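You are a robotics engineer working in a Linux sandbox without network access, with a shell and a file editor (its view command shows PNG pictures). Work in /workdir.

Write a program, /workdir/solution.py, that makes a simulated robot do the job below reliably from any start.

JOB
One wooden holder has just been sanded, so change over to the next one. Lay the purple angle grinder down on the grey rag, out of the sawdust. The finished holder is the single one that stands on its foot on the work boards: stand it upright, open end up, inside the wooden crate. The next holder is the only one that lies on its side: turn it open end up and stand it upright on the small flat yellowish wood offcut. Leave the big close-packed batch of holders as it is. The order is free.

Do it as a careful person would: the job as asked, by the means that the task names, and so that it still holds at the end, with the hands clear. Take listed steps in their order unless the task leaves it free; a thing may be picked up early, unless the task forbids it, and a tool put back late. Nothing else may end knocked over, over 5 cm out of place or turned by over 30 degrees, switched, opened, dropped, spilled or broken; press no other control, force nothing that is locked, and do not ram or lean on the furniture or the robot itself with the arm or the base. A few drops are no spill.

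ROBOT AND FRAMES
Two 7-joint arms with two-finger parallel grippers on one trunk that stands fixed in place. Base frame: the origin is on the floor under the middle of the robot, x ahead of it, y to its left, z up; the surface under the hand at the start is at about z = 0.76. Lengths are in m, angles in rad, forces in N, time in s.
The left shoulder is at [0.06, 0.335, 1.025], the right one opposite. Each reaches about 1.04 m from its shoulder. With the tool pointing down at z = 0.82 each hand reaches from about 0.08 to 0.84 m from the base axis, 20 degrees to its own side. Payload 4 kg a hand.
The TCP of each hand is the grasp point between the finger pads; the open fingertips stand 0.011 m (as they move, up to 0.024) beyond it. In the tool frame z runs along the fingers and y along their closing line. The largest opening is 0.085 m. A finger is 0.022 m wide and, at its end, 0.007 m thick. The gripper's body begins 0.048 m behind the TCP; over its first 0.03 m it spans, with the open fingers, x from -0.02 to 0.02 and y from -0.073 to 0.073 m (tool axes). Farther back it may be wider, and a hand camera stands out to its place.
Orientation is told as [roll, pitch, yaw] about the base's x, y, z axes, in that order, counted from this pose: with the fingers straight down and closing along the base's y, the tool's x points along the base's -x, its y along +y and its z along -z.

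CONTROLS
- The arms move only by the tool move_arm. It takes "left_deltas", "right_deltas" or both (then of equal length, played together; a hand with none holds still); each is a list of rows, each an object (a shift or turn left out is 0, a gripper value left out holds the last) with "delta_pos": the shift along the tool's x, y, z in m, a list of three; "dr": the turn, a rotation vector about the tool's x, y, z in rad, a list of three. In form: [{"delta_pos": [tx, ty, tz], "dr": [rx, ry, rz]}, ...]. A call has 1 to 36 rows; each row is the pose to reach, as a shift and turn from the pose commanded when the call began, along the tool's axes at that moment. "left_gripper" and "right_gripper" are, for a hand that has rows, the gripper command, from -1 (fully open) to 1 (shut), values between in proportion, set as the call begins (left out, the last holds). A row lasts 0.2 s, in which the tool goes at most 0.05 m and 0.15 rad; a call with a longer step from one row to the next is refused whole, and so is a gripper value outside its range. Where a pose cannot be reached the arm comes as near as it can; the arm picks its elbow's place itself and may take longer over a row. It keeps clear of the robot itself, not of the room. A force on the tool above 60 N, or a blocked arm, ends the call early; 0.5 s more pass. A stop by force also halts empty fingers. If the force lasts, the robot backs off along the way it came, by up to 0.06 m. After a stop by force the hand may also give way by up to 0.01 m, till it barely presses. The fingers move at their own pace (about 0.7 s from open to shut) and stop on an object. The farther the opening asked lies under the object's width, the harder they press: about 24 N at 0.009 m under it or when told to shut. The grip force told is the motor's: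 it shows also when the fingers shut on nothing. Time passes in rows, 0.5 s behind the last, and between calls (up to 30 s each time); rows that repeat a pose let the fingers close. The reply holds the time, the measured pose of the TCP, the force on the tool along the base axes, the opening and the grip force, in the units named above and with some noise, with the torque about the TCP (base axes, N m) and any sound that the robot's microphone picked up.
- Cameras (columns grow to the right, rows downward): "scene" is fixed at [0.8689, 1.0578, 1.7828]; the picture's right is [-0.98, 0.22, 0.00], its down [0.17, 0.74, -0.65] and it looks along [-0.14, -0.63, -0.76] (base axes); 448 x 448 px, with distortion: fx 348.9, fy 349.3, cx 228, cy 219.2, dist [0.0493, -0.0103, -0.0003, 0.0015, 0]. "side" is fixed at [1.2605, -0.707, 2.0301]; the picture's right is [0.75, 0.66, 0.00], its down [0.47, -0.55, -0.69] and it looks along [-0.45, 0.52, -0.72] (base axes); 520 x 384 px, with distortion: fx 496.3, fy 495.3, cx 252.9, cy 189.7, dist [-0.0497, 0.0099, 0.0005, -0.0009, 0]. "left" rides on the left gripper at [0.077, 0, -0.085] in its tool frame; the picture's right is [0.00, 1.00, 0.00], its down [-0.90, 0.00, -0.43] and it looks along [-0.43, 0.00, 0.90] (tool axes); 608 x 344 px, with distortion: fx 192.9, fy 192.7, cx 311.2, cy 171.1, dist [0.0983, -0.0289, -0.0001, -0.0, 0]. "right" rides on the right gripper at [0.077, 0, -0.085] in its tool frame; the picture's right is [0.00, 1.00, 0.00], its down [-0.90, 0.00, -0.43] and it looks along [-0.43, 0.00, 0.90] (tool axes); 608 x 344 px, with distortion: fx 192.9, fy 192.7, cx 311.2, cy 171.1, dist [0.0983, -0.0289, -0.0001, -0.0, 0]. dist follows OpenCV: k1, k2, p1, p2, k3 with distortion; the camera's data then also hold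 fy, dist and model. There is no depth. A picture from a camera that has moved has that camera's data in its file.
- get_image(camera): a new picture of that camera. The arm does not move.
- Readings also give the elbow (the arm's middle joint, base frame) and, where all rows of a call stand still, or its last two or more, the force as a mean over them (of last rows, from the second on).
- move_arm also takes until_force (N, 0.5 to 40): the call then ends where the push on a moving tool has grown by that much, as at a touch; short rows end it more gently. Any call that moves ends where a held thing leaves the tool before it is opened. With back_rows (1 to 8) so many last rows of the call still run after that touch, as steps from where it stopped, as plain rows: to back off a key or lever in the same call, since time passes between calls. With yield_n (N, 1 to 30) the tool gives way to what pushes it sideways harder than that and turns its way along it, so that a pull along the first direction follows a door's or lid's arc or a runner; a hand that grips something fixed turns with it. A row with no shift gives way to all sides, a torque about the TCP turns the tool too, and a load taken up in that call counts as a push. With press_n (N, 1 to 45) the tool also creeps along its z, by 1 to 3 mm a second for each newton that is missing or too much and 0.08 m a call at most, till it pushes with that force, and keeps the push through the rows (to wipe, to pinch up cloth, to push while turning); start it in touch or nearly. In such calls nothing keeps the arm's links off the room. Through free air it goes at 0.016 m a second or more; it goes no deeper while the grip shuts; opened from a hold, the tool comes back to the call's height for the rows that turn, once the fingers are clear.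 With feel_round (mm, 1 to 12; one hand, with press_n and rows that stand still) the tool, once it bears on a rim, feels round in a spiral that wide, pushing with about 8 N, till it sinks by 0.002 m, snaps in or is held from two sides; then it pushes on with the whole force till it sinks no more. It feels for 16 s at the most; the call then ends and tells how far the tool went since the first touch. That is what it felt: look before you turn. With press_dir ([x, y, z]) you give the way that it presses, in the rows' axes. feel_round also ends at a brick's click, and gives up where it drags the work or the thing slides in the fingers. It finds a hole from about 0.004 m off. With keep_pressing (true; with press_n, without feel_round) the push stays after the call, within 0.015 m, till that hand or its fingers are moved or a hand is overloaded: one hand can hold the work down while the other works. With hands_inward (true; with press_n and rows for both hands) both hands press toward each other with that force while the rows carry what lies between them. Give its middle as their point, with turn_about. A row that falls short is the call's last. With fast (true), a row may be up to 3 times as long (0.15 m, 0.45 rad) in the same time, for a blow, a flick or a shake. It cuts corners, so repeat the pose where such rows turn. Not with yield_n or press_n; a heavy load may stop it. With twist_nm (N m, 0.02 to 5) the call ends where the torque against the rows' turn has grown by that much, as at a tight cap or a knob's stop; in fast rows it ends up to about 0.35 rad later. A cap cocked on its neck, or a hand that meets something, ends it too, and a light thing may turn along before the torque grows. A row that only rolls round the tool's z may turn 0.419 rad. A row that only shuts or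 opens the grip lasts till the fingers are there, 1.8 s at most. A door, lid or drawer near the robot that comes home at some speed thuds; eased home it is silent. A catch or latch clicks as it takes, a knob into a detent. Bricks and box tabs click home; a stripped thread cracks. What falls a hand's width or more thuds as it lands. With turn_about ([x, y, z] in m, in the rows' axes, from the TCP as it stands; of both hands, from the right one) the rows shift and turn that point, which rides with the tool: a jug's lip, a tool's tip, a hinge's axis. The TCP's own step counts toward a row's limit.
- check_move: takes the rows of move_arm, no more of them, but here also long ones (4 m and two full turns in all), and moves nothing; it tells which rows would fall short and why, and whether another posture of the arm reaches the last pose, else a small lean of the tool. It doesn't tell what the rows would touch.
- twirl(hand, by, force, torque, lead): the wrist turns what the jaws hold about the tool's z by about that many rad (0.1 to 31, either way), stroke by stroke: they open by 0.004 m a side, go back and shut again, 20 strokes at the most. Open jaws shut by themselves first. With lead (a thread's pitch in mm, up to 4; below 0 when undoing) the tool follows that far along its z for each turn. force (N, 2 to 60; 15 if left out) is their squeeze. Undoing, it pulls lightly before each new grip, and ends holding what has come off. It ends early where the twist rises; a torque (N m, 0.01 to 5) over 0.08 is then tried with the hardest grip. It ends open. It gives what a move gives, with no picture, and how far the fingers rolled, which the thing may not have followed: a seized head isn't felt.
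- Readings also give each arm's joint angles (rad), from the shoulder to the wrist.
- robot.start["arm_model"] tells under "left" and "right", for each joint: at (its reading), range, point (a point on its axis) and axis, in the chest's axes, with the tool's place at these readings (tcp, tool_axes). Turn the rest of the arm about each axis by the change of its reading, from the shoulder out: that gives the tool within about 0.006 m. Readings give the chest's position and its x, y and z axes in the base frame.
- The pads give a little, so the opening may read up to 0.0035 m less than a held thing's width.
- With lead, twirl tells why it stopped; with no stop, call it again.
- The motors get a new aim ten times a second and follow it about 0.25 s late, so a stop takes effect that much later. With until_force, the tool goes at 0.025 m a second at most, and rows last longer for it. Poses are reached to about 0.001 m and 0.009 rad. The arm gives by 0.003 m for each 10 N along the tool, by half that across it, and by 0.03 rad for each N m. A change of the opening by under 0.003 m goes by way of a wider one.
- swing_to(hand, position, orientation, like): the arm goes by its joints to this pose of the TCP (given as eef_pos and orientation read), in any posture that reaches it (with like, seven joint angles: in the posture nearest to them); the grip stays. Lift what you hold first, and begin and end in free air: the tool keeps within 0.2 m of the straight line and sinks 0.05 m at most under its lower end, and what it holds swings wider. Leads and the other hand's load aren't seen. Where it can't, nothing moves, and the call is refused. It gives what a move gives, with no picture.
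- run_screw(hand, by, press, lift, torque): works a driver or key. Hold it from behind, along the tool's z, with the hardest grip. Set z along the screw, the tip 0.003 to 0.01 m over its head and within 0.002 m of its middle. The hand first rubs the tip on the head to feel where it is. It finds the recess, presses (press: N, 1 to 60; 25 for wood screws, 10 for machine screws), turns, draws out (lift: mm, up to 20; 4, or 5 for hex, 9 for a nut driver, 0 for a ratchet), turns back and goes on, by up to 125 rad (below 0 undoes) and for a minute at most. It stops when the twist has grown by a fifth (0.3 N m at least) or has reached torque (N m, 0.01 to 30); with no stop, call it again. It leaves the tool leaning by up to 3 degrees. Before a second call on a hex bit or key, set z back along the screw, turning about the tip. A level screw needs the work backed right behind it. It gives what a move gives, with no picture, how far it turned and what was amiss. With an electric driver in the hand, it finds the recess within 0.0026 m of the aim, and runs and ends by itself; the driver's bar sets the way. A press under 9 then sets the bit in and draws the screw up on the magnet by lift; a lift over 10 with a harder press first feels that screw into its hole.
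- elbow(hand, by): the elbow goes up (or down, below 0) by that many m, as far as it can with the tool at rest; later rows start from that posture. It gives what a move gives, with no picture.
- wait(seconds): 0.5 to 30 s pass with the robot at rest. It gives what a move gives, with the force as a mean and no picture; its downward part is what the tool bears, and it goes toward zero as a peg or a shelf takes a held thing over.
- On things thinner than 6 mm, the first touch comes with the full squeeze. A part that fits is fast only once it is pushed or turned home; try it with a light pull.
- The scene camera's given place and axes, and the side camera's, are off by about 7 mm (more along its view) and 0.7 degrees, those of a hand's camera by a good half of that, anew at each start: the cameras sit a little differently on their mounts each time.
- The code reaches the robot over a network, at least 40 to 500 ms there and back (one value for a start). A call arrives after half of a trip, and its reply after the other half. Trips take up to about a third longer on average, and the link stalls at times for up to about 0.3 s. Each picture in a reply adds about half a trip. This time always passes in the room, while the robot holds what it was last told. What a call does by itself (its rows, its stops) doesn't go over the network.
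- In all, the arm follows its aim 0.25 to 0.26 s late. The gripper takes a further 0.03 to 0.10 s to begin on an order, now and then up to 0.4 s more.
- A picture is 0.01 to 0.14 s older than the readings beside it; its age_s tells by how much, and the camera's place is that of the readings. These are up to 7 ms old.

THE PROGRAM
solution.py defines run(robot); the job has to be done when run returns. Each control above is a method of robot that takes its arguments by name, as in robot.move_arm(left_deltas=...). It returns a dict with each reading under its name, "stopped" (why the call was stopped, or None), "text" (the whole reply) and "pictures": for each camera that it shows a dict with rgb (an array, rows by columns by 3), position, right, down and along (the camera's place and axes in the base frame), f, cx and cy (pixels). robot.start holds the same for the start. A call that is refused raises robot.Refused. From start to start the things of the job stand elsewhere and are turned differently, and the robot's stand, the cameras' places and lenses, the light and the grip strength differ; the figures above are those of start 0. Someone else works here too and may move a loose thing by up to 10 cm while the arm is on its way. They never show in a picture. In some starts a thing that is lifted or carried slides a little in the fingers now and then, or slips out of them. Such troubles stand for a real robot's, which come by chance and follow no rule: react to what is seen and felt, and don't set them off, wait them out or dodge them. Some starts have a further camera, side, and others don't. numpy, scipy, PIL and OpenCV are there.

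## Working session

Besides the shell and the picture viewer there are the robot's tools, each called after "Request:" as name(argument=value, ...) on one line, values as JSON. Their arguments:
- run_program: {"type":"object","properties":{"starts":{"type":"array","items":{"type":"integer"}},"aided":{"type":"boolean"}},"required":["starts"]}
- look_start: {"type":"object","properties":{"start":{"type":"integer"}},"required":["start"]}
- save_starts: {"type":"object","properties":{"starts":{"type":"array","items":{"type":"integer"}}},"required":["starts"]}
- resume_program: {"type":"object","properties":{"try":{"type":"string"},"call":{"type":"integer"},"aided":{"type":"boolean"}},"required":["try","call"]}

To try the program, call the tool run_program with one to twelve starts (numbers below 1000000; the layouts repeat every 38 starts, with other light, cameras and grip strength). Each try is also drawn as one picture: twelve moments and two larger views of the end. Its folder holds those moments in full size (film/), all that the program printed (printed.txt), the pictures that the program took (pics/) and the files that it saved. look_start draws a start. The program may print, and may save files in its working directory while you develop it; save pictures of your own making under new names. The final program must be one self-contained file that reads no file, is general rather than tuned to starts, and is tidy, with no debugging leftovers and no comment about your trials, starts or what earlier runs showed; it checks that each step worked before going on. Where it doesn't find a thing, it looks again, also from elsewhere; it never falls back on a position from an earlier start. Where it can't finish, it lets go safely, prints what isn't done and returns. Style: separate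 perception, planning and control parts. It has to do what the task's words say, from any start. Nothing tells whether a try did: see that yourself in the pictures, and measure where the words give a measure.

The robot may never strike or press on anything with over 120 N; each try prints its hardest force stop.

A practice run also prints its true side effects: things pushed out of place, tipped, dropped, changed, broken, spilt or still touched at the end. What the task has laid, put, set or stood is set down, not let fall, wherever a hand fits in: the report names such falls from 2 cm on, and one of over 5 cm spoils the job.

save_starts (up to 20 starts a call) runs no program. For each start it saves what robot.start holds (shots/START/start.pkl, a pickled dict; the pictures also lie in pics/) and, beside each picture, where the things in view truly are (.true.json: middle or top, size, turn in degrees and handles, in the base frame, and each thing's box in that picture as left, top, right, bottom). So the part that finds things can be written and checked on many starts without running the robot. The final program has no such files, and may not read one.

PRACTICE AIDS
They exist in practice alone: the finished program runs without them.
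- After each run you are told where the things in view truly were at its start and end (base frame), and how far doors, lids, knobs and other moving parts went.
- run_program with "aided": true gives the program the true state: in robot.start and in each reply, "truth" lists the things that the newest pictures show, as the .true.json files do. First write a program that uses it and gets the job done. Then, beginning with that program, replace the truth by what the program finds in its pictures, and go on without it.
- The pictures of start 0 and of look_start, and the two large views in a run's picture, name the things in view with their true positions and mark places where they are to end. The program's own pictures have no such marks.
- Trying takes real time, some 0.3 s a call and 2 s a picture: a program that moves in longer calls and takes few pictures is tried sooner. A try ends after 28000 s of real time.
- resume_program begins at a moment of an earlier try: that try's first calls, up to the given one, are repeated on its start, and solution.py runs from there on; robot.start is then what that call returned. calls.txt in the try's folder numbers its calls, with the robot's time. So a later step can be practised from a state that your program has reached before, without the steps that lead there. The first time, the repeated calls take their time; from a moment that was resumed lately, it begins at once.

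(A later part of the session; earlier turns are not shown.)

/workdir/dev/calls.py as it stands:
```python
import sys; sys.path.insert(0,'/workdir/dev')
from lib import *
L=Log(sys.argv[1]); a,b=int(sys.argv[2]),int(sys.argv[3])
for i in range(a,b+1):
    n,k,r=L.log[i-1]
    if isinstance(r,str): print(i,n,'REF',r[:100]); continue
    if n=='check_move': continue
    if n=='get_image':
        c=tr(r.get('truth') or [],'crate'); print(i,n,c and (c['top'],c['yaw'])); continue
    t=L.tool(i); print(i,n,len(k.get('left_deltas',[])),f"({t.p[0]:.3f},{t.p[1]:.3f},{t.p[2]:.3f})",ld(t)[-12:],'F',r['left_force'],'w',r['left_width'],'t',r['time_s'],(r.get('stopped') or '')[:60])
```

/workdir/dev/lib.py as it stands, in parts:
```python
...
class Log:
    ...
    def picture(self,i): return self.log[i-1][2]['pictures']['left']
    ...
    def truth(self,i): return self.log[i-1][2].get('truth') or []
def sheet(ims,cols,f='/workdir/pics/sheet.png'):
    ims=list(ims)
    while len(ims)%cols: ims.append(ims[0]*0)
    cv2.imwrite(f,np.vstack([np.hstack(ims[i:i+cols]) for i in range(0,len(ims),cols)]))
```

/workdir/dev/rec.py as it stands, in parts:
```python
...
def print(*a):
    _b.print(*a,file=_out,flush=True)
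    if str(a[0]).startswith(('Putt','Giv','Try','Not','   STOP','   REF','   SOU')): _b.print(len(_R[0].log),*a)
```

```bash
cd /workdir && cat src/20_view.py src/30_models.py
```

```text
# =============================================================================
# Perception: cameras
# =============================================================================

BENCH = ((0.20, 1.30), (-0.30, 1.10))     # the x and y range that is searched
FAR = 9.0
BENCH_HEIGHTS = np.arange(0.745, 0.815, 0.005)
CAMERA_IN_TOOL = Pose((0.077, 0.0, -0.085),
                      np.column_stack([(0, 1, 0), unit((-0.903, 0, -0.429)), unit((-0.429, 0, 0.903))]))
# Log RGB to brightness, blue against red, and green against both; colour edges count more.
EDGE_COLOURS = np.array([[1 / 3, -1.0, -1.5], [1 / 3, 0.0, 3.0], [1 / 3, 1.0, -1.5]], np.float32)


def blur(image, sigma):
    return cv2.GaussianBlur(image, (0, 0), sigma)


def sample(image, pixels, method=cv2.INTER_LINEAR):
    """Look-up of an array (..., 2) of pixel places."""
    shape = pixels.shape[:-1]
    flat = pixels.reshape(-1, 2).astype(np.float32)
    count = len(flat)
    flat = np.pad(flat, ((0, -count % 256), (0, 0))).reshape(-1, 256, 2)
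    values = cv2.remap(image, flat, None, method)
    return values.reshape((-1,) + image.shape[2:])[:count].reshape(shape + image.shape[2:])


def line_features(channels):
    """Per pixel: the structure tensor (for edges) and the curvature of paleness (for grooves)."""
    gx, gy = (cv2.Sobel(channels, -1, *order, scale=1 / 8) for order in ((1, 0), (0, 1)))
    pale = blur(channels[..., 0] + 0.5 * channels[..., 1], 0.8)
    bends = [cv2.Sobel(pale, -1, *order, scale=-1 / 4) for order in ((2, 0), (1, 1), (0, 2))]
    tensor = [cv2.transform(product, np.ones((1, 3))) for product in (gx * gx, gx * gy, gy * gy)]
    return np.stack(tensor, -1), np.stack(bends, -1)


def line_response(features, nx, ny, groove):
    """0 to 1 for an edge or a pale groove that runs across the direction (nx, ny)."""
    xx, xy, yy = np.moveaxis(features, -1, 0)
    across = xx * (nx * nx) + xy * (2 * nx * ny) + yy * (ny * ny)
    along = xx + yy - across
    if groove:
        strength = np.maximum(across - np.abs(along), -0.01)
        return strength / (np.abs(strength) + 0.02)
    strength = np.maximum(np.sqrt(np.maximum(across, 0)) - 1.5 * np.sqrt(np.maximum(along, 0)), 0)
    return strength / (strength + 0.04)


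class Grid:
    """A level raster in the base frame: rows run along x, columns along y."""

    def __init__(self, xs, ys, step):
        self.step = step
        self.xs, self.ys = np.arange(*xs, step), np.arange(*ys, step)

    @classmethod
    def around(cls, centre, reach, step):
        return cls((centre[0] - reach, centre[0] + reach), (centre[1] - reach, centre[1] + reach), step)

    def points(self, z):
        x, y = np.meshgrid(self.xs, self.ys, indexing="ij")
        return np.stack([x, y, np.full_like(x, z)], -1)

    def at(self, row, column):
        return np.stack([self.xs[0] + self.step * np.asarray(row),
                         self.ys[0] + self.step * np.asarray(column)], -1)

    def read(self, image, points):
        """The values of an image of this raster at some points."""
        return sample(image, (np.asarray(points)[..., 1::-1] - (self.ys[0], self.xs[0])) / self.step)


def hidden_by(crate, eye, points):
    """Whether the crate's walls lie between the eye and these points."""
    eye, points = crate.local(eye), crate.local(points)
    sight = eye - points
    sight[np.abs(sight) < 1e-9] = 1e-9
    low, high = np.r_[-CRATE_HALF, 0.0], np.r_[CRATE_HALF, CRATE_HEIGHT]
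    a, b = (low - points) / sight, (high - points) / sight
    enter, leave = np.minimum(a, b).max(-1), np.maximum(a, b).min(-1)
    leaves_by_top = np.isclose(leave, b[..., 2])
    return (enter < leave) & (leave > 0) & (enter < 1) & ~((enter < 0) & leaves_by_top)


class View:
    """One picture with its camera. `hand` are the balls of the hand that carries the camera."""

    def __init__(self, picture, hand):
        self.rgb = np.asarray(picture["rgb"], np.float32)
        self.given = Pose(picture["position"], np.column_stack(
            [picture["right"], picture["down"], picture["along"]]))
        self.pose = self.given
        self.focal = np.array([picture["f"], picture.get("fy", picture["f"])])
        self.centre = np.array([picture["cx"], picture["cy"]])
        self.dist = np.asarray(picture.get("dist", np.zeros(5)), float)
        self.free_range = np.pad(np.full(np.subtract(self.rgb.shape[:2], 6), FAR, np.float32), 3)
        self._screen(CAMERA_IN_TOOL.local(hand[:, :3]), hand[:, 3])
        self.log = np.log(blur(self.rgb, 0.6) + 12)
        self.channels = self.log @ EDGE_COLOURS
        self.lines = line_features(self.channels)

    @cached_property
    def coarse(self):
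        """The same view at half the resolution, in which lines are found from farther off."""
        view = copy.copy(self)
        view.free_range = self.free_range[::2, ::2].copy()
        view.channels = cv2.resize(blur(self.channels, 1.0), None, fx=0.5, fy=0.5, interpolation=cv2.INTER_AREA)
        view.focal, view.centre = self.focal / 2, (self.centre - 0.5) / 2
        view.lines = line_features(view.channels)
        return view

    @cached_property
    def markings(self):
        """Per pixel: how much paler or darker it is than its surroundings, finely and coarsely."""
        light = self.channels[..., 0]
        return np.stack([np.tanh((blur(light, size) - blur(light, 3 * size)) / 0.08) for size in (1.3, 4.0)], -1)

    @cached_property
    def grinder_colours(self):
        return grinder_colours(self)

    def _screen(self, centres, radii):
        """Notes for each pixel how far the camera sees before one of these balls, in its frame, is in the way."""
        size = self.rgb.shape[1::-1]
        rays = self._rays(np.stack(np.meshgrid(*map(np.arange, size)), -1)[::2, ::2])
        rays /= np.linalg.norm(rays, axis=-1, keepdims=True)
        reach = np.full(rays.shape[:2], FAR, np.float32)
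        for centre, radius in zip(centres, radii + 0.007):
            distance = np.linalg.norm(centre)
            if centre[2] > 0 and distance > radius:
                reach[(rays @ centre > np.sqrt(distance ** 2 - radius ** 2)) & (reach > distance)] = distance
        self.free_range = np.minimum(self.free_range, cv2.resize(reach, size, interpolation=cv2.INTER_NEAREST))
        self.free = (self.free_range >= FAR).astype(np.float32)

    def screened(self, balls):
        """The same view without what lies behind these balls."""
        view = copy.copy(self)
        view._screen(self.pose.local(balls[:, :3]), balls[:, 3])
        return view

    def _rays(self, pixels):
        bent = (np.asarray(pixels, float) - self.centre) / self.focal
        xy = bent
        for _ in range(12):
            xy = xy + 0.8 * (bent - self._bend(xy))
        return np.concatenate([xy, np.ones_like(xy[..., :1])], -1)

    def _bend(self, xy):
        k1, k2, p1, p2, k3 = self.dist.tolist()
        x, y = xy[..., 0], xy[..., 1]
        r2 = np.minimum(x * x + y * y, 3.2)
        gain = 1 + r2 * (k1 + r2 * (k2 + r2 * k3))
        return np.stack([x * gain + 2 * p1 * x * y + p2 * (r2 + 2 * x * x),
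                         y * gain + 2 * p2 * x * y + p1 * (r2 + 2 * y * y)], -1)

    def project(self, points):
        q = self.pose.local(points).astype(np.float32)
        xy = np.clip(q[..., :2] / np.maximum(q[..., 2:], 1e-4), -4, 4)
        pixels = self._bend(xy) * self.focal.astype(np.float32) + self.centre.astype(np.float32)
        pixels[q[..., 2] < 0.01] = -100
        return pixels

    def sees(self, points, pixels, crate=None):
        """A weight for each point: 0 where it is hidden, and less for a far one than for a near one."""
        distance = np.linalg.norm(points - self.pose.p, axis=-1)
        weight = (sample(self.free_range, pixels, cv2.INTER_NEAREST) > distance) * np.minimum(1, 0.35 / distance)
        return weight if crate is None else weight * ~hidden_by(crate, self.pose.p, points)

    def top_down(self, image, grid, z, crate=None, slant=1.3):
        """The image laid onto the level plane at z, and where that is in view at no more than this slant."""
        points = grid.points(z)
        pixels = self.project(points)
        valid = (sample(self.free, pixels) > 0.99) & (gap(points, self.pose.p) < slant * (self.pose.p[2] - z))
        if crate is not None:
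            valid[valid] = ~hidden_by(crate, self.pose.p, points[valid])
        return sample(image, pixels), valid


def board_texture(view, grid, z, crate=None):
    grey, valid = view.top_down(view.log[..., 1], grid, z, crate)
    weight = valid.astype(np.float32)
    grain = blur(grey, 1.0) - blur(grey * weight, 6.0) / np.maximum(blur(weight, 6.0), 1e-3)
    return np.tanh(grain / 0.06), valid


def rough_bench_height(views):
    """The height at which the views agree best on the grain of the boards."""
    grid = Grid(*BENCH, 0.005)
    agreement = []
    for z in BENCH_HEIGHTS:
        layers = np.array([np.multiply(*board_texture(view, grid, z)) for view in views])
        agreement.append(np.sum(layers.sum(0) ** 2) / np.sum(layers ** 2))
    return float(BENCH_HEIGHTS[np.argmax(agreement)])


def match_boards(views, z, search):
    """Patches of the boards found in two views: (view, view, place in the one, in the other)."""
    grid, half = Grid(*BENCH, 0.002), 16
    layers = [board_texture(view, grid, z) for view in views]
    outer = half + search
    whole = [cv2.erode(valid.astype(np.uint8), np.ones((2 * half + 7,) * 2), borderValue=0) > 0
             for _, valid in layers]
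    matches = []
    for a, b in itertools.combinations(range(len(views)), 2):
        both = (whole[a] & whole[b])[outer:-outer:half, outer:-outer:half]
        found = []
        for row, column in np.argwhere(both) * half + outer:
            patch = layers[a][0][row - half:row + half + 1, column - half:column + half + 1]
            area = layers[b][0][row - outer:row + outer + 1, column - outer:column + outer + 1]
            fit = cv2.matchTemplate(area, patch, cv2.TM_CCOEFF_NORMED)
            r, c = np.unravel_index(np.argmax(fit), fit.shape)
            if fit[r, c] < 0.7 or min(r, c) == 0 or max(r, c) == 2 * search:
                continue
            peak = fit[r - 1:r + 2, c - 1:c + 2]
            mixed = (peak[0, 0] + peak[2, 2] - peak[0, 2] - peak[2, 0]) / 4
            bend = -np.array([[peak[0, 1] + peak[2, 1] - 2 * peak[1, 1], mixed],
                              [mixed, peak[1, 0] + peak[1, 2] - 2 * peak[1, 1]]])
            if np.linalg.eigvalsh(bend)[0] < 0.015:
                continue
            step = np.linalg.solve(bend, [(peak[2, 1] - peak[0, 1]) / 2, (peak[1, 2] - peak[1, 0]) / 2])
            found.append((row, column, row + r - search + step[0], column + c - search + step[1]))
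        if found:
            found = np.array(found).T
            rays = [view.pose.local(np.column_stack([grid.at(*place), np.full(found.shape[1], z)]))
                    for view, place in ((views[a], found[:2]), (views[b], found[2:]))]
            matches.append((views[a], views[b], *rays))
    return matches


def calibrate(views):
    """Finds how the hand's camera really sits on its mount, and the height of the boards.

    Both follow from making the grain of the boards coincide in all views."""
    def mount_of(v):
        return Pose(v[:3], turn(v[3:6]))

    def on_boards(view, rays, v):
        camera = view.given @ mount_of(v)
        rays = rays @ camera.R.T
        return camera.p[:2] + rays[:, :2] * ((v[6] - camera.p[2]) / rays[:, 2:])

    def misfit(v, matches):
        gaps = [(on_boards(a, rays_a, v) - on_boards(b, rays_b, v)).ravel() / 0.001
                for a, b, rays_a, rays_b in matches]
        return np.concatenate(gaps + [v[:3] / 0.003, v[3:6] / 0.006])

    v = np.r_[np.zeros(6), rough_bench_height(views)]
    for search, softness in ((8, 2.0), (3, 0.6)):
        matches = match_boards(views, v[6], search)
        if sum(len(match[2]) for match in matches) < 40:
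            raise Trouble("too little of the boards is in view")
        v = least_squares(misfit, v, args=(matches,), loss="cauchy", f_scale=softness, x_scale=0.003).x
        for view in views:
            view.pose = view.given @ mount_of(v)
    return mount_of(v), float(v[6])


# =============================================================================
# Perception: holders, crate and offcut, by fitting their lines
# =============================================================================

@dataclass
class Sighting:
    pose: Pose
    score: float


def best_of(sightings):
    return max(filter(None, sightings), key=lambda sighting: sighting.score, default=None)


def likeliest(sightings, expected):
    """The best sighting; one that is far from the expected pose has to be clearly better."""
    return max(sightings, key=lambda sighting: sighting.score - 4 * np.linalg.norm(sighting.pose.p - expected.p))


class Model:
    """The look of a thing; subclasses tell how well a view bears out each of some poses."""

    doubt = 0.0    # a weight of silent evidence, so that poses of which little is seen score low
    track_steps = (0.002, 0.002, 0.06)

    def evidence(self, view, poses, crate):
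        """For each pose: the weighted response of the model's points, and their summed weight."""
        raise NotImplementedError

    def score(self, views, poses, crate=None):
        response, weight = np.sum([self.evidence(view, poses, crate) for view in views], 0)
        return response / (weight + self.doubt)

    def climb(self, views, pose_of, start, steps, crate=None, rounds=4):
        """Climbs the score over the parameters of pose_of, with ever finer steps."""
        offsets = np.array(list(itertools.product((0, -1, 1), repeat=len(start))))
        best, steps = np.array(start, float), np.array(steps, float)
        for _ in range(rounds):
            for _ in range(4):
                trials = best + offsets * steps
                scores = self.score(views, Pose.stack([pose_of(*trial) for trial in trials]), crate)
                best = trials[np.argmax(scores)]
                if np.argmax(scores) == 0:
                    break
            steps /= 2
        return best, float(scores.max())

    def refine(self, views, pose_of, start, steps, crate=None, rounds=4):
        best, score = self.climb(views, pose_of, start, steps, crate, rounds)
        return Sighting(pose_of(*best), score)

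    def lattice(self, views, pose_of, steps, counts, crate=None):
        """Parameters so many steps to either side of zero, the best scoring first."""
        trials = np.array(list(itertools.product(*(range(-n, n + 1) for n in counts)))) * steps
        scores = np.concatenate([self.score(views, Pose.stack([pose_of(*trial) for trial in part]), crate)
                                 for part in np.array_split(trials, 1 + len(trials) // 300)])
        return trials[np.argsort(-scores)]

    def track(self, views, pose, crate=None):
        """The thing, if it still rests within a few steps of this pose."""
        def pose_of(x, y, spin):
            return pose.spun(spin).shifted((x, y, 0))

        steps = np.array(self.track_steps)
        starts = (np.zeros(3), self.lattice(views, pose_of, steps, (4, 4, 2), crate)[0])
        return likeliest([self.refine(views, pose_of, start, steps / 2, crate, 3) for start in starts], pose)


class Wireframe(Model):
    """Points on the lines of a thing. A point shows if one of its two faces is turned to the camera."""

    def __init__(self, lines, spacing):
        rows = []
        for start, end, face, other_face, groove in lines:
            start, end = np.array(start, float), np.array(end, float)
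            count = max(1, int(np.linalg.norm(end - start) / spacing))
            rows += [(start + (end - start) * (i + 0.5) / count, unit(end - start), face, other_face, groove)
                     for i in range(count)]
        self.points, self.tangents, self.faces, self.other_faces, self.groove = map(np.array, zip(*rows))
        self.doubt = 0.06 * len(self.points)

    def part(self, index):
        part = copy.copy(self)
        for name in ("points", "tangents", "faces", "other_faces", "groove"):
            setattr(part, name, getattr(self, name)[index])
        return part

    def shown(self, view, poses, crate=None):
        """For each pose and point: its place in the picture, and a weight for how well it shows."""
        points = poses.place(self.points)
        sight = (view.pose.p - points) @ poses.R
        distance = np.linalg.norm(sight, axis=-1)
        facing = np.maximum(np.sum(self.faces * sight, -1), np.sum(self.other_faces * sight, -1)) / distance
        pixels = view.project(points)
        weight = np.clip((facing - 0.1 * self.groove) / 0.15, 0, 1) * view.sees(points, pixels, crate)
        return pixels, weight * self.unhidden(sight)

    def evidence(self, view, poses, crate):
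        pixels, weight = self.shown(view, poses, crate)
        run = view.project(poses.place(self.points + 0.002 * self.tangents)) - pixels
        run /= np.linalg.norm(run, axis=-1, keepdims=True) + 1e-9
        response = np.empty_like(weight)
        for groove in set(self.groove.tolist()):
            of = self.groove == groove
            response[:, of] = line_response(sample(view.lines[groove], pixels[:, of]),
                                            -run[:, of, 1], run[:, of, 0], groove)
        return np.sum(response * weight, 1), np.sum(weight, 1)

    def unhidden(self, sight):
        """Which points the thing itself does not hide, given the lines of sight in its frame."""
        return 1.0


class CrateWireframe(Wireframe):
    track_steps = (0.002, 0.002, 0.015)


class HolderWireframe(Wireframe):
    def unhidden(self, sight):
        below_rim = HOLDER_HALF - 0.005 - self.points[:, 2]
        within = (below_rim > 0.004) & (np.abs(self.points[:, :2]).max(1) < holder_width(self.points[:, 2]) - 0.002)
        at_rim = self.points[:, :2] + sight[..., :2] * (below_rim / np.maximum(sight[..., 2], 1e-6))[..., None]
        return ~within | (np.abs(at_rim).max(-1) < HOLDER_MOUTH - HOLDER_WALL)


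def holder_lines():
    lines = []
    for quarter in range(4):
        out, across = level(quarter * np.pi / 2), level((quarter + 1) * np.pi / 2)

        def at(side, along, inset=0.0):
            return (out + side * across) * (holder_width(along) - inset) + along * UP

        lines.append((at(1, -HOLDER_HALF), at(1, HOLDER_HALF), out, across, False))
        lines += [(at(-1, along), at(1, along), out, out, True) for along in HOLDER_GROOVES]
        floor = [at(side, HOLDER_FLOOR, HOLDER_WALL) for side in (-1, 1)]
        lines += [(*floor, UP, UP, False), (floor[1], at(1, HOLDER_HALF - 0.01, HOLDER_WALL), UP, UP, False)]
        rim = [(side, HOLDER_HALF - dip) for side, dip in ((-1, 0.0), (-0.4, 0.006), (0.4, 0.006), (1, 0.0))]
        for a, b in zip(rim, rim[1:]):
            lines.append((at(*a), at(*b), out, UP, False))
            lines.append((at(*a, HOLDER_WALL), at(*b, HOLDER_WALL), UP, UP, False))
        foot = [(side, rise - HOLDER_HALF) for side, rise in
                ((-1, 0), (-0.48, 0), (-0.4, 0.008), (0.4, 0.008), (0.48, 0), (1, 0))]
        lines += [(at(*a), at(*b), out, -UP, False) for a, b in zip(foot, foot[1:])]
    return lines


def holder_hatching():
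    """Close-set lines over the holder's walls, outside and inside, and over its floor."""
    lines = []
    for quarter, along in itertools.product(range(4), np.arange(-HOLDER_HALF + 0.002, HOLDER_HALF - 0.006, 0.0023)):
        out, across = level(quarter * np.pi / 2), level((quarter + 1) * np.pi / 2)
        for inset, face in ((0.0, out), (HOLDER_WALL, -out))[:1 + (along > HOLDER_FLOOR)]:
            width = holder_width(along) - inset
            ends = [width * out + side * (width - 0.002) * across + along * UP for side in (-1, 1)]
            lines.append((*ends, face, face, False))
    for x, (z, face) in itertools.product(np.linspace(-0.022, 0.022, 15), ((HOLDER_FLOOR, UP), (-HOLDER_HALF, -UP))):
        lines.append(((x, -0.024, z), (x, 0.024, z), face, face, False))
    return lines


def crate_lines():
    lines = []
    for quarter in range(4):
        out, across = level(quarter * np.pi / 2), level((quarter + 1) * np.pi / 2)
        depth, length = CRATE_HALF[quarter % 2], CRATE_HALF[1 - quarter % 2]
        top = CRATE_HEIGHT * UP
        for reach, half in ((depth, length), (depth - CRATE_WALL, length - CRATE_WALL - CRATE_POST)):
            lines.append((reach * out - half * across + top, reach * out + half * across + top, UP, UP, False))
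        corner = depth * out + length * across
        lines.append((corner, corner + top, out, across, False))
    return lines


OFFCUT_SIDES = list(zip(OFFCUT_OUTLINE, np.roll(OFFCUT_OUTLINE, 1, 0)))
OFFCUT_WIRES = Wireframe([((*a, OFFCUT_HEIGHT), (*b, OFFCUT_HEIGHT), UP, UP, False) for a, b in OFFCUT_SIDES], 0.005)
HOLDER_WIRES = HolderWireframe(holder_lines(), 0.005)
HOLDER_SKIN = HolderWireframe(holder_hatching(), 0.003)
CRATE_WIRES = CrateWireframe(crate_lines(), 0.015)


def level_line_maps(views, grid, z, groove, crate=None, directions=18):
    """For each direction, how well the views show a level line at height z through each cell."""
    total = np.zeros((directions, len(grid.xs), len(grid.ys)), np.float32)
    count = np.zeros(total.shape[1:], np.float32)
    for view in views:
        channels, valid = view.top_down(view.channels, grid, z, crate, 2.5)
        features = line_features(blur(channels, 0.5))[groove][valid]
        for k in range(directions):
            angle = np.pi * k / directions
            total[k][valid] += line_response(features, -np.cos(angle), np.sin(angle), groove)
        count += valid
    return total / (count + 0.4)


def scan(layers, grid, yaws, keep):
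    """The best (x, y, yaw) for level lines laid over line maps: layers are (maps, [(start, end), ...])."""
    shape = (len(grid.xs), len(grid.ys))
    pad = int(0.26 / grid.step)
    layers = [(np.pad(maps, ((0, 0), (pad, pad), (pad, pad))), lines) for maps, lines in layers]
    best, best_yaw = np.zeros(shape, np.float32), np.zeros(shape)
    for yaw in yaws:
        spin = turn(yaw * UP)[:2, :2]
        total = np.zeros(shape, np.float32)
        for maps, lines in layers:
            for start, end in np.array(lines) @ spin.T:
                layer = maps[int(round(heading_of(end - start) / np.pi * len(maps))) % len(maps)]
                for share in (np.arange(10) + 0.5) / 10:
                    row, column = np.round((start + share * (end - start)) / grid.step).astype(int) + pad
                    total += layer[row:row + shape[0], column:column + shape[1]]
        best_yaw[total > best] = yaw
        best = np.maximum(best, total)
    peaks = np.argwhere(best >= cv2.dilate(best, np.ones((7, 7))))
    peaks = peaks[np.argsort(-best[tuple(peaks.T)])[:keep]]
    return [(*grid.at(row, column), best_yaw[row, column]) for row, column in peaks]


def rectangle(half_x, half_y):
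    corners = [(half_x, half_y), (-half_x, half_y), (-half_x, -half_y), (half_x, -half_y)]
    return list(zip(corners, corners[1:] + corners[:1]))


def search_grid(near, margin, step):
    return Grid(*BENCH, step) if near is None else Grid.around(near, margin, step)


def find_crate(views, ground, near=None):
    """The crate's frame, with its origin under the middle of its floor."""
    grid = search_grid(near, 0.40, 0.004)
    maps = level_line_maps(views, grid, ground + CRATE_HEIGHT, False)
    lines = rectangle(*CRATE_HALF) + rectangle(*(CRATE_HALF - CRATE_WALL))

    def best_fit(starts):
        return best_of(CRATE_WIRES.refine(views, lambda x, y, yaw: flat_pose(x, y, ground, yaw), start,
                                          (0.003, 0.003, 0.015)) for start in starts)

    crate = best_fit(scan([(maps, lines)], grid, deg(np.arange(0, 180, 2)), 5)).pose
    # A wall's inner edge can pass for its outer one.
    hops = [(x, y, 0) for x, y in itertools.product((0, -CRATE_WALL, CRATE_WALL), repeat=2)]
    return best_fit((x, y, crate.yaw) for x, y, _ in crate.place(hops))


def find_holders(views, ground, stance, near=None, crate=None, keep=8):
    """Candidate holders in one stance, the best first."""
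    grid = search_grid(near, 0.20, 0.0025)

    def maps(height, groove):
        return level_line_maps(views, grid, ground + height, groove, crate)

    if stance == "lying":
        side = holder_width(0.0)
        grooves = [((along, -side), (along, side)) for along in HOLDER_GROOVES]
        layers = [(maps(2 * side, True), grooves), (maps(2 * side, False), rectangle(HOLDER_HALF - 0.003, side))]
        starts = scan(layers, grid, deg(np.arange(0, 180, 7.5)), keep)
        starts += [(x, y, yaw + np.pi) for x, y, yaw in starts]
    else:
        top = HOLDER_MOUTH if stance == "standing" else HOLDER_FOOT
        lines = rectangle(top, top) + rectangle(top - HOLDER_WALL, top - HOLDER_WALL)
        starts = scan([(maps(2 * HOLDER_HALF - 0.004, False), lines)], grid, deg(np.arange(0, 90, 7.5)), keep)

    def pose_of(x, y, yaw):
        return holder_pose(stance, x, y, yaw, ground)

    found = [HOLDER_WIRES.refine(views, pose_of, start, (0.002, 0.002, 0.06), crate, 3) for start in starts]
    return sorted(found, key=lambda sighting: -sighting.score)


def fit_leaning_holder(views, holder, crate):
    """A holder near this pose that rests on other things, at any height and tilt."""
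    def pose_of(*change):
        return Pose(holder.p + change[:3], turn(change[3:]) @ holder.R)

    return HOLDER_WIRES.refine(views, pose_of, np.zeros(6), (0.003,) * 3 + (0.09,) * 3, crate, 3)


def find_offcut(views, ground, near=None, crate=None):
    """The offcut's frame on the boards: a seven-sided outline that is paler than what lies round it."""
    grid = search_grid(near, 0.20, 0.0025)
    top = ground + OFFCUT_HEIGHT
    maps = level_line_maps(views, grid, top, False, crate)
    found = []
    for start in scan([(maps, OFFCUT_SIDES)], grid, deg(np.arange(0, 360, 8)), 6):
        for extra in deg((0, 90, 180, 270)):
            found.append(OFFCUT_WIRES.refine(views, lambda x, y, yaw: flat_pose(x, y, ground, yaw),
                                             np.add(start, (0, 0, extra)), (0.002, 0.002, 0.08), crate, 3))
    for sighting in found:
        sighting.score *= outline_paleness(views, sighting.pose, crate)
    return best_of(found)


def outline_paleness(views, offcut, crate):
    """The share of the offcut's outline along which it is paler inside than outside."""
    outline = OFFCUT_WIRES.points
    paler, seen = 0.0, 1.0
    for view in views:
        inner, outer = (offcut.place(outline * (scale, scale, 1)) for scale in (0.85, 1.15))
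        pixels = view.project(np.array([inner, outer]))
        weight = view.sees(outer, pixels[1], crate)
        paler += weight @ np.clip(np.subtract(*sample(view.channels, pixels)[..., 0]) / 0.06, 0, 1)
        seen += weight.sum()
    return paler / seen


class HeldHolder(Model):
    """The holder in the fingers: its lines, and its markings as learnt from a picture in which its pose is known."""

    def __init__(self, view, holder):
        pixels, weight = HOLDER_SKIN.shown(view, holder)
        shown = np.random.default_rng(0).permutation(np.nonzero(weight > 0.9)[0])[:400]
        self.skin = HOLDER_SKIN.part(shown)
        self.markings = sample(view.markings, pixels[shown])

    def evidence(self, view, poses, crate):
        pixels, weight = self.skin.shown(view, poses)
        markings = sample(view.markings, pixels)
        likeness = np.sum(weight[..., None] * markings * self.markings, 1) / np.sqrt(
            np.sum(markings ** 2, 1) * np.sum(self.markings ** 2, 0) + 1e-6)
        lines = HOLDER_WIRES.score([view], poses) + HOLDER_WIRES.score([view.coarse], poses)
        return likeness.mean(-1) + lines, np.full(len(poses), 3.0)

    def find(self, view, tool, in_hand):
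        """The holder between the pads, along which it may have slid and turned from where it sat."""
        def pose_of(x, z, pivot):
            return tool @ Pose((x, 0, z), turn([0, pivot, 0])) @ in_hand

        steps = np.array([0.004, 0.004, 0.1])
        found = [self.refine([view], pose_of, np.zeros(3), steps / 2)]
        if found[0].score < 0.48:
            found += [self.refine([view], pose_of, start, steps / 2)
                      for start in self.lattice([view], pose_of, steps, (7, 7, 6))[:4]]
        return likeliest(found, tool @ in_hand)
```

```bash
cd /workdir && cat src/40_colour.py; python3 dev/calls.py 018_start26 500 522; grep -n "" runs/018_start26/trace.txt | sed -n '/ 49[0-9] \| 5[0-3][0-9] /p' | head -50
```

```text
# =============================================================================
# Perception: grinder, rag and bare boards, by colour and parallax
# =============================================================================

def ramp(value, zero, one):
    return np.clip((value - zero) / (one - zero), 0, 1)


def grinder_colours(view):
    """Per pixel: how purple, how black or purple, and how red it is, against the wood all round."""
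    wood = np.median(view.channels[::4, ::4][view.free[::4, ::4] > 0.5], 0)
    light, blue, green = np.moveaxis(view.channels - wood, -1, 0)
    purple = ramp(blue, 0.30, 0.45) * ramp(green, -0.35, -0.60) * ramp(green + 0.4 * blue, -0.05, -0.25)
    body = np.maximum(purple, ramp(blue, 0.2, 0.35) * ramp(light, -0.3, -0.6))
    red = ramp(blue, 0.0, -0.2) * ramp(green, -0.8, -1.3)
    return blur(np.stack([purple, body, red], -1).astype(np.float32), 0.8)


class GrinderBody(Model):
    """A round body, purple in front and black behind, told from what lies beside and beyond it."""

    track_steps = (0.012, 0.012, 0.08)

    def __init__(self):
        rows = []    # along the axis, beside it as seen, the weights of purple and of body
        for along in np.arange(GRINDER_TAIL + 0.014, GRINDER_NECK - 0.004, 0.008):
            purple = 1.0 if along > GRINDER_SEAM else -1.0
            for side in (-1, 1):
                rows += [(along, side * share * GRINDER_RADIUS, purple / 2, 0.5) for share in (0.5, 0.88)]
                if along < 0.05:
                    rows.append((along, side * 1.15 * GRINDER_RADIUS, -0.5, -0.7))
        for beside in np.linspace(-0.02, 0.02, 6):
            rows += [(GRINDER_NECK + 0.006, beside, -1, 0), (GRINDER_TAIL - 0.008, beside, 0, -0.5)]
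        self.along, self.beside, *weights = np.array(rows).T
        self.weights = np.transpose(weights)
        self.worth = np.maximum(self.weights.sum(1), self.weights[:, 1]).clip(0)
        self.doubt = 0.15 * self.worth.sum()

    def evidence(self, view, poses, crate):
        centres = poses.place(np.outer(self.along, (1, 0, 0)))
        axis = poses.R[:, None, :, 0]
        across = np.cross(axis, view.pose.p - centres)
        across /= np.linalg.norm(across, axis=-1, keepdims=True)
        bulge = np.sqrt(np.maximum(GRINDER_RADIUS ** 2 - self.beside ** 2, 0))
        points = centres + self.beside[:, None] * across + bulge[:, None] * np.cross(across, axis)
        pixels = view.project(points)
        weight = view.sees(points, pixels, crate)
        response = np.sum(sample(view.grinder_colours, pixels)[..., :2] * self.weights, -1)
        return np.sum(response * weight, 1), weight @ self.worth


GRINDER_BODY = GrinderBody()


def with_pad(views, body):
    """The grinder's frame, rolled about its axis to where the red rim of the pad shows."""
    angles = np.linspace(0, 2 * np.pi, 36, endpoint=False)
    rim = GRINDER_PAD + GRINDER_PAD_RADIUS * np.stack([np.cos(angles), 0 * angles, np.sin(angles)], -1)
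    poses = Pose.stack([body @ Pose(R=turn([roll, 0, 0])) for roll in angles])
    red = sum(sample(blur(view.grinder_colours[..., 2], 3), view.project(poses.place(rim))).sum(1)
              for view in views)
    return poses[np.argmax(red)]


def find_grinder(views, ground, near=None, crate=None):
    grid = search_grid(near, 0.30, 0.005)
    z = ground + GRINDER_LYING_HEIGHT
    layers = [view.top_down(view.grinder_colours[..., 0], grid, z, crate, 2.5) for view in views]
    purple = sum(colour * valid for colour, valid in layers) / (sum(valid for _, valid in layers) + 0.5)
    middle = grid.at(*np.unravel_index(np.argmax(blur(purple, 5)), purple.shape))

    def pose_of(x, y, yaw):
        return flat_pose(x, y, z, yaw)

    starts = [(*(middle - (GRINDER_SEAM + GRINDER_NECK) / 2 * level(yaw)[:2]), yaw) for yaw in deg(np.arange(0, 360, 10))]
    start = starts[np.argmax(GRINDER_BODY.score(views, Pose.stack([pose_of(*start) for start in starts]), crate))]
    body = GRINDER_BODY.refine(views, pose_of, start, (0.008, 0.008, 0.08), crate)
    return Sighting(with_pad(views, body.pose), body.score)


def disc(radius, grid):
    size = 2 * int(radius / grid.step) + 1
    return cv2.getStructuringElement(cv2.MORPH_ELLIPSE, (size, size))


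def disc_mean(image, radius, grid):
    kernel = disc(radius, grid).astype(np.float32)
    return cv2.filter2D(image.astype(np.float32), -1, kernel / kernel.sum())


def filled_hull(mask):
    hull = np.zeros(mask.shape, np.uint8)
    if mask.any():
        cv2.fillConvexPoly(hull, cv2.convexHull(np.argwhere(mask)[:, ::-1].astype(np.int32)), 1)
    return hull > 0


class BenchMap:
    """The bench from above. Views agree on the grain of bare boards, and disagree on what is raised."""

    def __init__(self, views, ground, crate):
        self.grid = grid = Grid(*BENCH, 0.004)
        grain, valid = map(np.array, zip(*(board_texture(view, grid, ground, crate) for view in views)))
        grain, count = grain * valid, valid.sum(0)
        power = np.sum(grain ** 2, 0) / count.clip(1)
        shared = (grain.sum(0) ** 2 - count * power) / (count * (count - 1)).clip(1)
        spread = np.where(count > 1, power - shared, 0)
        self.raised = ramp(blur(spread, 2), 0.08, 0.25)
        flat = blur(shared, 6) > 0.6 * blur(power, 6) + 0.01
        self.top = filled_hull(cv2.erode(flat.astype(np.uint8), disc(0.02, grid)) > 0)
        self.inwards = grid.step * cv2.distanceTransform(np.pad(self.top, 1).astype(np.uint8), cv2.DIST_L2, 5)[1:-1, 1:-1]
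        bare = disc_mean((self.raised > 0.5) | (count < 2) | ~self.top, 0.07, grid) < 0.06
        self.bare = grid.at(*(8 * np.argwhere(bare[::8, ::8]).T))    # places (x, y) with nothing close by

    def margin(self, points):
        """How far these points lie inside the edges of the bench."""
        return self.grid.read(self.inwards, points)


def greyness(views, grid, ground, crate):
    """Blue against green from above, chiefly from the nearest view, and where that is known."""
    z = ground + 0.012
    total, weights = 0.0, 1e-6
    for view in views:
        log, valid = view.top_down(view.log, grid, z, crate, 1.8)
        weight = valid * (log[..., 1] < np.log(260)) / np.sum((grid.points(z) - view.pose.p) ** 2, -1) ** 3
        total, weights = total + weight * (log[..., 2] - log[..., 1]), weights + weight
    known = weights > 1e-3
    return np.where(known, total / weights, np.median((total / weights)[known])).astype(np.float32), known


@dataclass
class Rag:
    outline: np.ndarray
    middle: np.ndarray      # of the cloth's bulk: where it lies in folds it counts more


def find_rag(views, ground, crate, bench, near=None):
    """The rag, or None: an evenly grey patch with folds, amid warmer wood."""
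    grid = bench.grid
    grey, known = greyness(views, grid, ground, crate)
    ring = [(0.16 * level(a)[:2] / grid.step).round().astype(int) for a in np.arange(12) * np.pi / 6]
    smooth = blur(grey, 5)
    wood = np.median([np.roll(smooth, offset, (0, 1)) for offset in ring], 0)
    mottle = np.sqrt(np.maximum(blur(grey ** 2, 3) - blur(grey, 3) ** 2, 0))
    cloth = ramp(grey - wood, 0.02, 0.07) * ramp(grey - wood, 0.26, 0.20) * ramp(mottle, 0.06, 0.03)
    if near is None:
        score = disc_mean(cloth * bench.top * (0.3 + 0.7 * bench.raised), 0.07, grid)
    else:
        score = disc_mean(cloth * known, 0.09, grid) / disc_mean(known, 0.09, grid).clip(0.4)
        score *= gap(grid.points(0), near) < 0.13
    seed = np.unravel_index(np.argmax(score), score.shape)
    if score[seed] < 0.25:
        return None
    away = gap(grid.points(0), grid.at(*seed))
    contrast = np.median(grey[(away < 0.09) & (cloth * known > 0.2)]) - wood[seed]
    alike = (np.abs((blur(grey, 0.7) - wood[seed]) / contrast - 1.15) < 0.65) & (away < 0.16) & known
    alike = cv2.morphologyEx(alike.astype(np.uint8), cv2.MORPH_CLOSE, disc(0.005, grid))
    covered = ~known & (away < 0.07)
    labels = cv2.connectedComponents(cv2.morphologyEx(alike | covered, cv2.MORPH_OPEN, disc(0.022, grid)))[1]
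    core = labels[(away < 0.05) & (labels > 0)]
    if not len(core):
        return None
    patch = filled_hull(labels == np.bincount(core).argmax())
    points = grid.at(*np.nonzero(patch))
    return Rag(cv2.convexHull(points.astype(np.float32)), np.average(points, 0, bench.raised[patch] + 0.1))
500 move_arm 4 (0.659,0.752,0.889) 9 h109 l23^) F [-0.1, 0.5, -0.2] w 0.0853 t 899.0 
501 move_arm 14 (0.649,0.778,0.825) 2 h110 l23^) F [-0.1, -0.3, -0.2] w 0.0853 t 902.6 
502 move_arm 5 (0.649,0.778,0.826) 3 h110 l23^) F [-0.2, -0.4, -0.2] w 0.0613 t 904.5 
503 get_image ([0.945, 0.545, 0.794], -56.0)
504 move_arm 5 (0.649,0.778,0.855) 5 h110 l23^) F [0.5, -1.0, -1.0] w 0.0613 t 906.3 
505 get_image ([0.945, 0.545, 0.794], -56.0)
506 wait 0 (0.649,0.778,0.855) 5 h110 l23^) F [-0.2, 0.2, -0.7] w 0.0613 t 907.5 
508 move_arm 10 (0.551,0.789,0.856) 6 h134 l23^) F [-0.2, -0.1, -1.1] w 0.0613 t 910.5 
510 get_image ([0.945, 0.545, 0.794], -56.0)
511 wait 0 (0.552,0.789,0.856) 6 h134 l23^) F [0.1, -0.4, -0.5] w 0.0613 t 911.8 
512 move_arm 3 (0.552,0.787,0.857) 6 h136 l23^) F [0.0, 0.5, 1.6] w 0.0604 t 913.3 
513 move_arm 23 (0.552,0.787,0.857) 6 h136 l23^) F [0.3, -0.6, 0.2] w 0.0604 t 914.5 stopped in row 3 (left hand): the force on the tool changed 
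514 move_arm 5 (0.552,0.786,0.887) 9 h136 l23^) F [-0.1, 0.2, -0.9] w 0.0604 t 916.1 
515 wait 0 (0.552,0.786,0.887) 9 h136 l23^) F [0.7, 0.0, -0.7] w 0.0604 t 917.2 
516 move_arm 31 (0.553,0.786,0.857) 6 h136 l23^) F [-0.2, 0.2, 0.5] w 0.0604 t 920.0 stopped in row 11 (left hand): the force on the tool changed
517 move_arm 5 (0.553,0.786,0.857) 6 h136 l23^) F [0.0, -0.6, 0.4] w 0.0852 t 921.8 
518 move_arm 10 (0.577,0.763,0.941) 4 h136 l23^) F [0.1, -0.4, -0.5] w 0.0852 t 924.4 
520 move_arm 3 (0.577,0.762,0.960) 6 h136 l23^) F [0.3, 0.6, -0.4] w 0.0852 t 925.7 
522 move_arm 10 (0.424,0.620,1.029) 03 h-53 l0v) F [0.1, -0.2, -0.1] w 0.0852 t 928.3 
110: 499 track 0.48 d[1, 1, 0] err[0, 0, 2] tilt 87/87
111: 501 feel_towards False left 1mm (0.649,0.778,0.825 h110 l23^)
112: 502 grasp 0.0613
113: 506 find 0.62 d[0, 0, 0] 0deg err[0, 0, 2] tilt 87/87
114: 511 find 0.56 d[-1, 1, 0] 1deg err[0, 1, 1] tilt 87/87
115: 513 feel_towards True left 49mm (0.552,0.787,0.857 h136 l23^)
117: 516 feel_towards True left 73mm (0.553,0.786,0.857 h136 l23^)
118: 523 track 0.78 d[0, 1, 0] err[0, -1, -9] tilt 0/0
```

```bash
cd /workdir && sed -n 100,135p runs/018_start26/trace.txt; python3 - <<'E'
import sys; sys.path.insert(0,'/workdir/dev')
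from lib import *
L=Log('018_start26')
ids=[i for i in L.pics if 495<=i<=530]
print(ids)
for i in (510,):
    for t in L.truth(i): print({k:v for k,v in t.items() if k in('name','centre','top','tilt','yaw','size')})
ims=[cv2.resize(np.ascontiguousarray(L.picture(i)['rgb'][...,::-1]),None,fx=1.3,fy=1.3) for i in ids[:6]]
sheet(ims,2)
E
```

```text
 462 track 0.54 d[1, -1, 0] err[0, -2, 2] tilt 0/0
 464 feel_towards False left 1mm (0.684,0.319,0.883 h74 l35^)
 465 grasp 0.0697
 469 find 0.57 d[0, 0, 0] 0deg err[-1, -2, 2] tilt 0/0
 476 find 0.51 d[0, 0, 1] 0deg err[-2, -2, 3] tilt 0/0
 477 track 0.49 d[1, 0, 0] err[-2, -2, -10] tilt 0/None
 484 find 0.51 d[0, 0, -1] 0deg err[-2, -1, 3] tilt 0/0
 486 feel_towards True left 19mm (0.905,0.618,0.895 h18 l35^)
 489 track 0.62 d[-1, -1, 0] err[-1, -2, 2] tilt 0/0
 489 plan_holder (0.649,0.778,0.825 h110 l23^) skew 0 -> [0.52  0.82  0.816] rest
 499 track 0.48 d[1, 1, 0] err[0, 0, 2] tilt 87/87
 501 feel_towards False left 1mm (0.649,0.778,0.825 h110 l23^)
 502 grasp 0.0613
 506 find 0.62 d[0, 0, 0] 0deg err[0, 0, 2] tilt 87/87
 511 find 0.56 d[-1, 1, 0] 1deg err[0, 1, 1] tilt 87/87
 513 feel_towards True left 49mm (0.552,0.787,0.857 h136 l23^)
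Trying again for the next holder on the offcut: the holder did not meet its support where it should.
 516 feel_towards True left 73mm (0.553,0.786,0.857 h136 l23^)
 523 track 0.78 d[0, 1, 0] err[0, -1, -9] tilt 0/0
 546 see next 0.50 [0.519 0.817 0.816] err[-2, -1, 2] tilt 87/87
 546 plan_holder (0.516,0.820,0.827 h-45 l17^) skew 0 -> [0.376 0.681 0.865] place
 557 track 0.48 d[-2, 1, 0] err[-4, 1, 2] tilt 87/87
 559 feel_towards False left 1mm (0.514,0.822,0.827 h-45 l17^)
 560 grasp 0.0656
 564 find 0.56 d[1, -1, 2] 1deg err[-2, 1, 3] tilt 88/87
 572 find 0.36 d[-1, 1, 2] 6deg err[2, -2, -2] tilt 6/0
 573 track 0.52 d[1, -5, 0] err[1, -7, -9] tilt 0/0
 578 find 0.34 d[0, 0, 0] 1deg err[2, -2, -2] tilt 1/6
 580 feel_towards True left 17mm (0.383,0.672,0.866 h123 l76v)
 583 track 0.52 d[-7, 8, 0] err[-2, 0, 2] tilt 0/0
 590 track 0.47 d[1, -1, 0] err[-1, -2, 2] tilt 0/0
 595 track 0.56 d[0, 1, 0] err[-2, -1, 2] tilt 0/0
[499, 503, 505, 510, 523, 528]
{'name': 'angle grinder', 'centre': [0.764, -0.038, 0.816], 'size': [0.291, 0.072, 0.077], 'yaw': -4.0, 'tilt': 97}
{'name': 'grey rag', 'centre': [0.581, 0.166, 0.791]}
{'name': 'rough wooden holder', 'centre': [0.913, 0.621, 0.853], 'size': [0.07, 0.07, 0.118], 'yaw': 108.0, 'tilt': 0}
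{'name': 'crate', 'top': [0.945, 0.545, 0.794], 'size': [0.326, 0.274], 'yaw': -56.0}
{'name': 'rough wooden holder', 'centre': [0.52, 0.821, 0.844], 'size': [0.07, 0.07, 0.118], 'yaw': -135.0, 'tilt': 87}
{'name': 'wood offcut', 'centre': [0.376, 0.683, 0.793], 'size': [0.087, 0.083, 0.022], 'yaw': 154.0, 'tilt': 0}
{'name': 'hand brush', 'centre': [0.67, 1.18, 0.821], 'size': [0.284, 0.036, 0.078], 'yaw': -82.0, 'tilt': 0}
{'name': 'wood chip', 'centre': [0.891, 0.944, 0.785], 'size': [0.027, 0.013, 0.007], 'yaw': 108.0, 'tilt': 0}
{'name': 'sanded wooden holder', 'centre': [0.453, -0.454, 0.819], 'size': [0.07, 0.07, 0.118], 'yaw': 91.0, 'tilt': 0}
{'name': 'sanded wooden holder', 'centre': [0.381, -0.44, 0.819], 'size': [0.07, 0.07, 0.118], 'yaw': -89.0, 'tilt': 0}
{'name': 'sanded wooden holder', 'centre': [0.456, -0.535, 0.819], 'size': [0.07, 0.07, 0.118], 'yaw': 0.0, 'tilt': 0}
{'name': 'sanded wooden holder', 'centre': [0.529, -0.461, 0.819], 'size': [0.07, 0.07, 0.118], 'yaw': -180.0, 'tilt': 0}
{'name': 'sanded wooden holder', 'centre': [0.453, -0.374, 0.819], 'size': [0.07, 0.07, 0.118], 'yaw': 179.0, 'tilt': 0}
{'name': 'sanded wooden holder', 'centre': [0.384, -0.526, 0.819], 'size': [0.07, 0.07, 0.118], 'yaw': 0.0, 'tilt': 0}
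{'name': 'sanded wooden holder', 'centre': [0.533, -0.537, 0.819], 'size': [0.07, 0.07, 0.118], 'yaw': -90.0, 'tilt': 0}
{'name': 'sanded wooden holder', 'centre': [0.461, -0.613, 0.819], 'size': [0.07, 0.07, 0.118], 'yaw': -91.0, 'tilt': 0}
```

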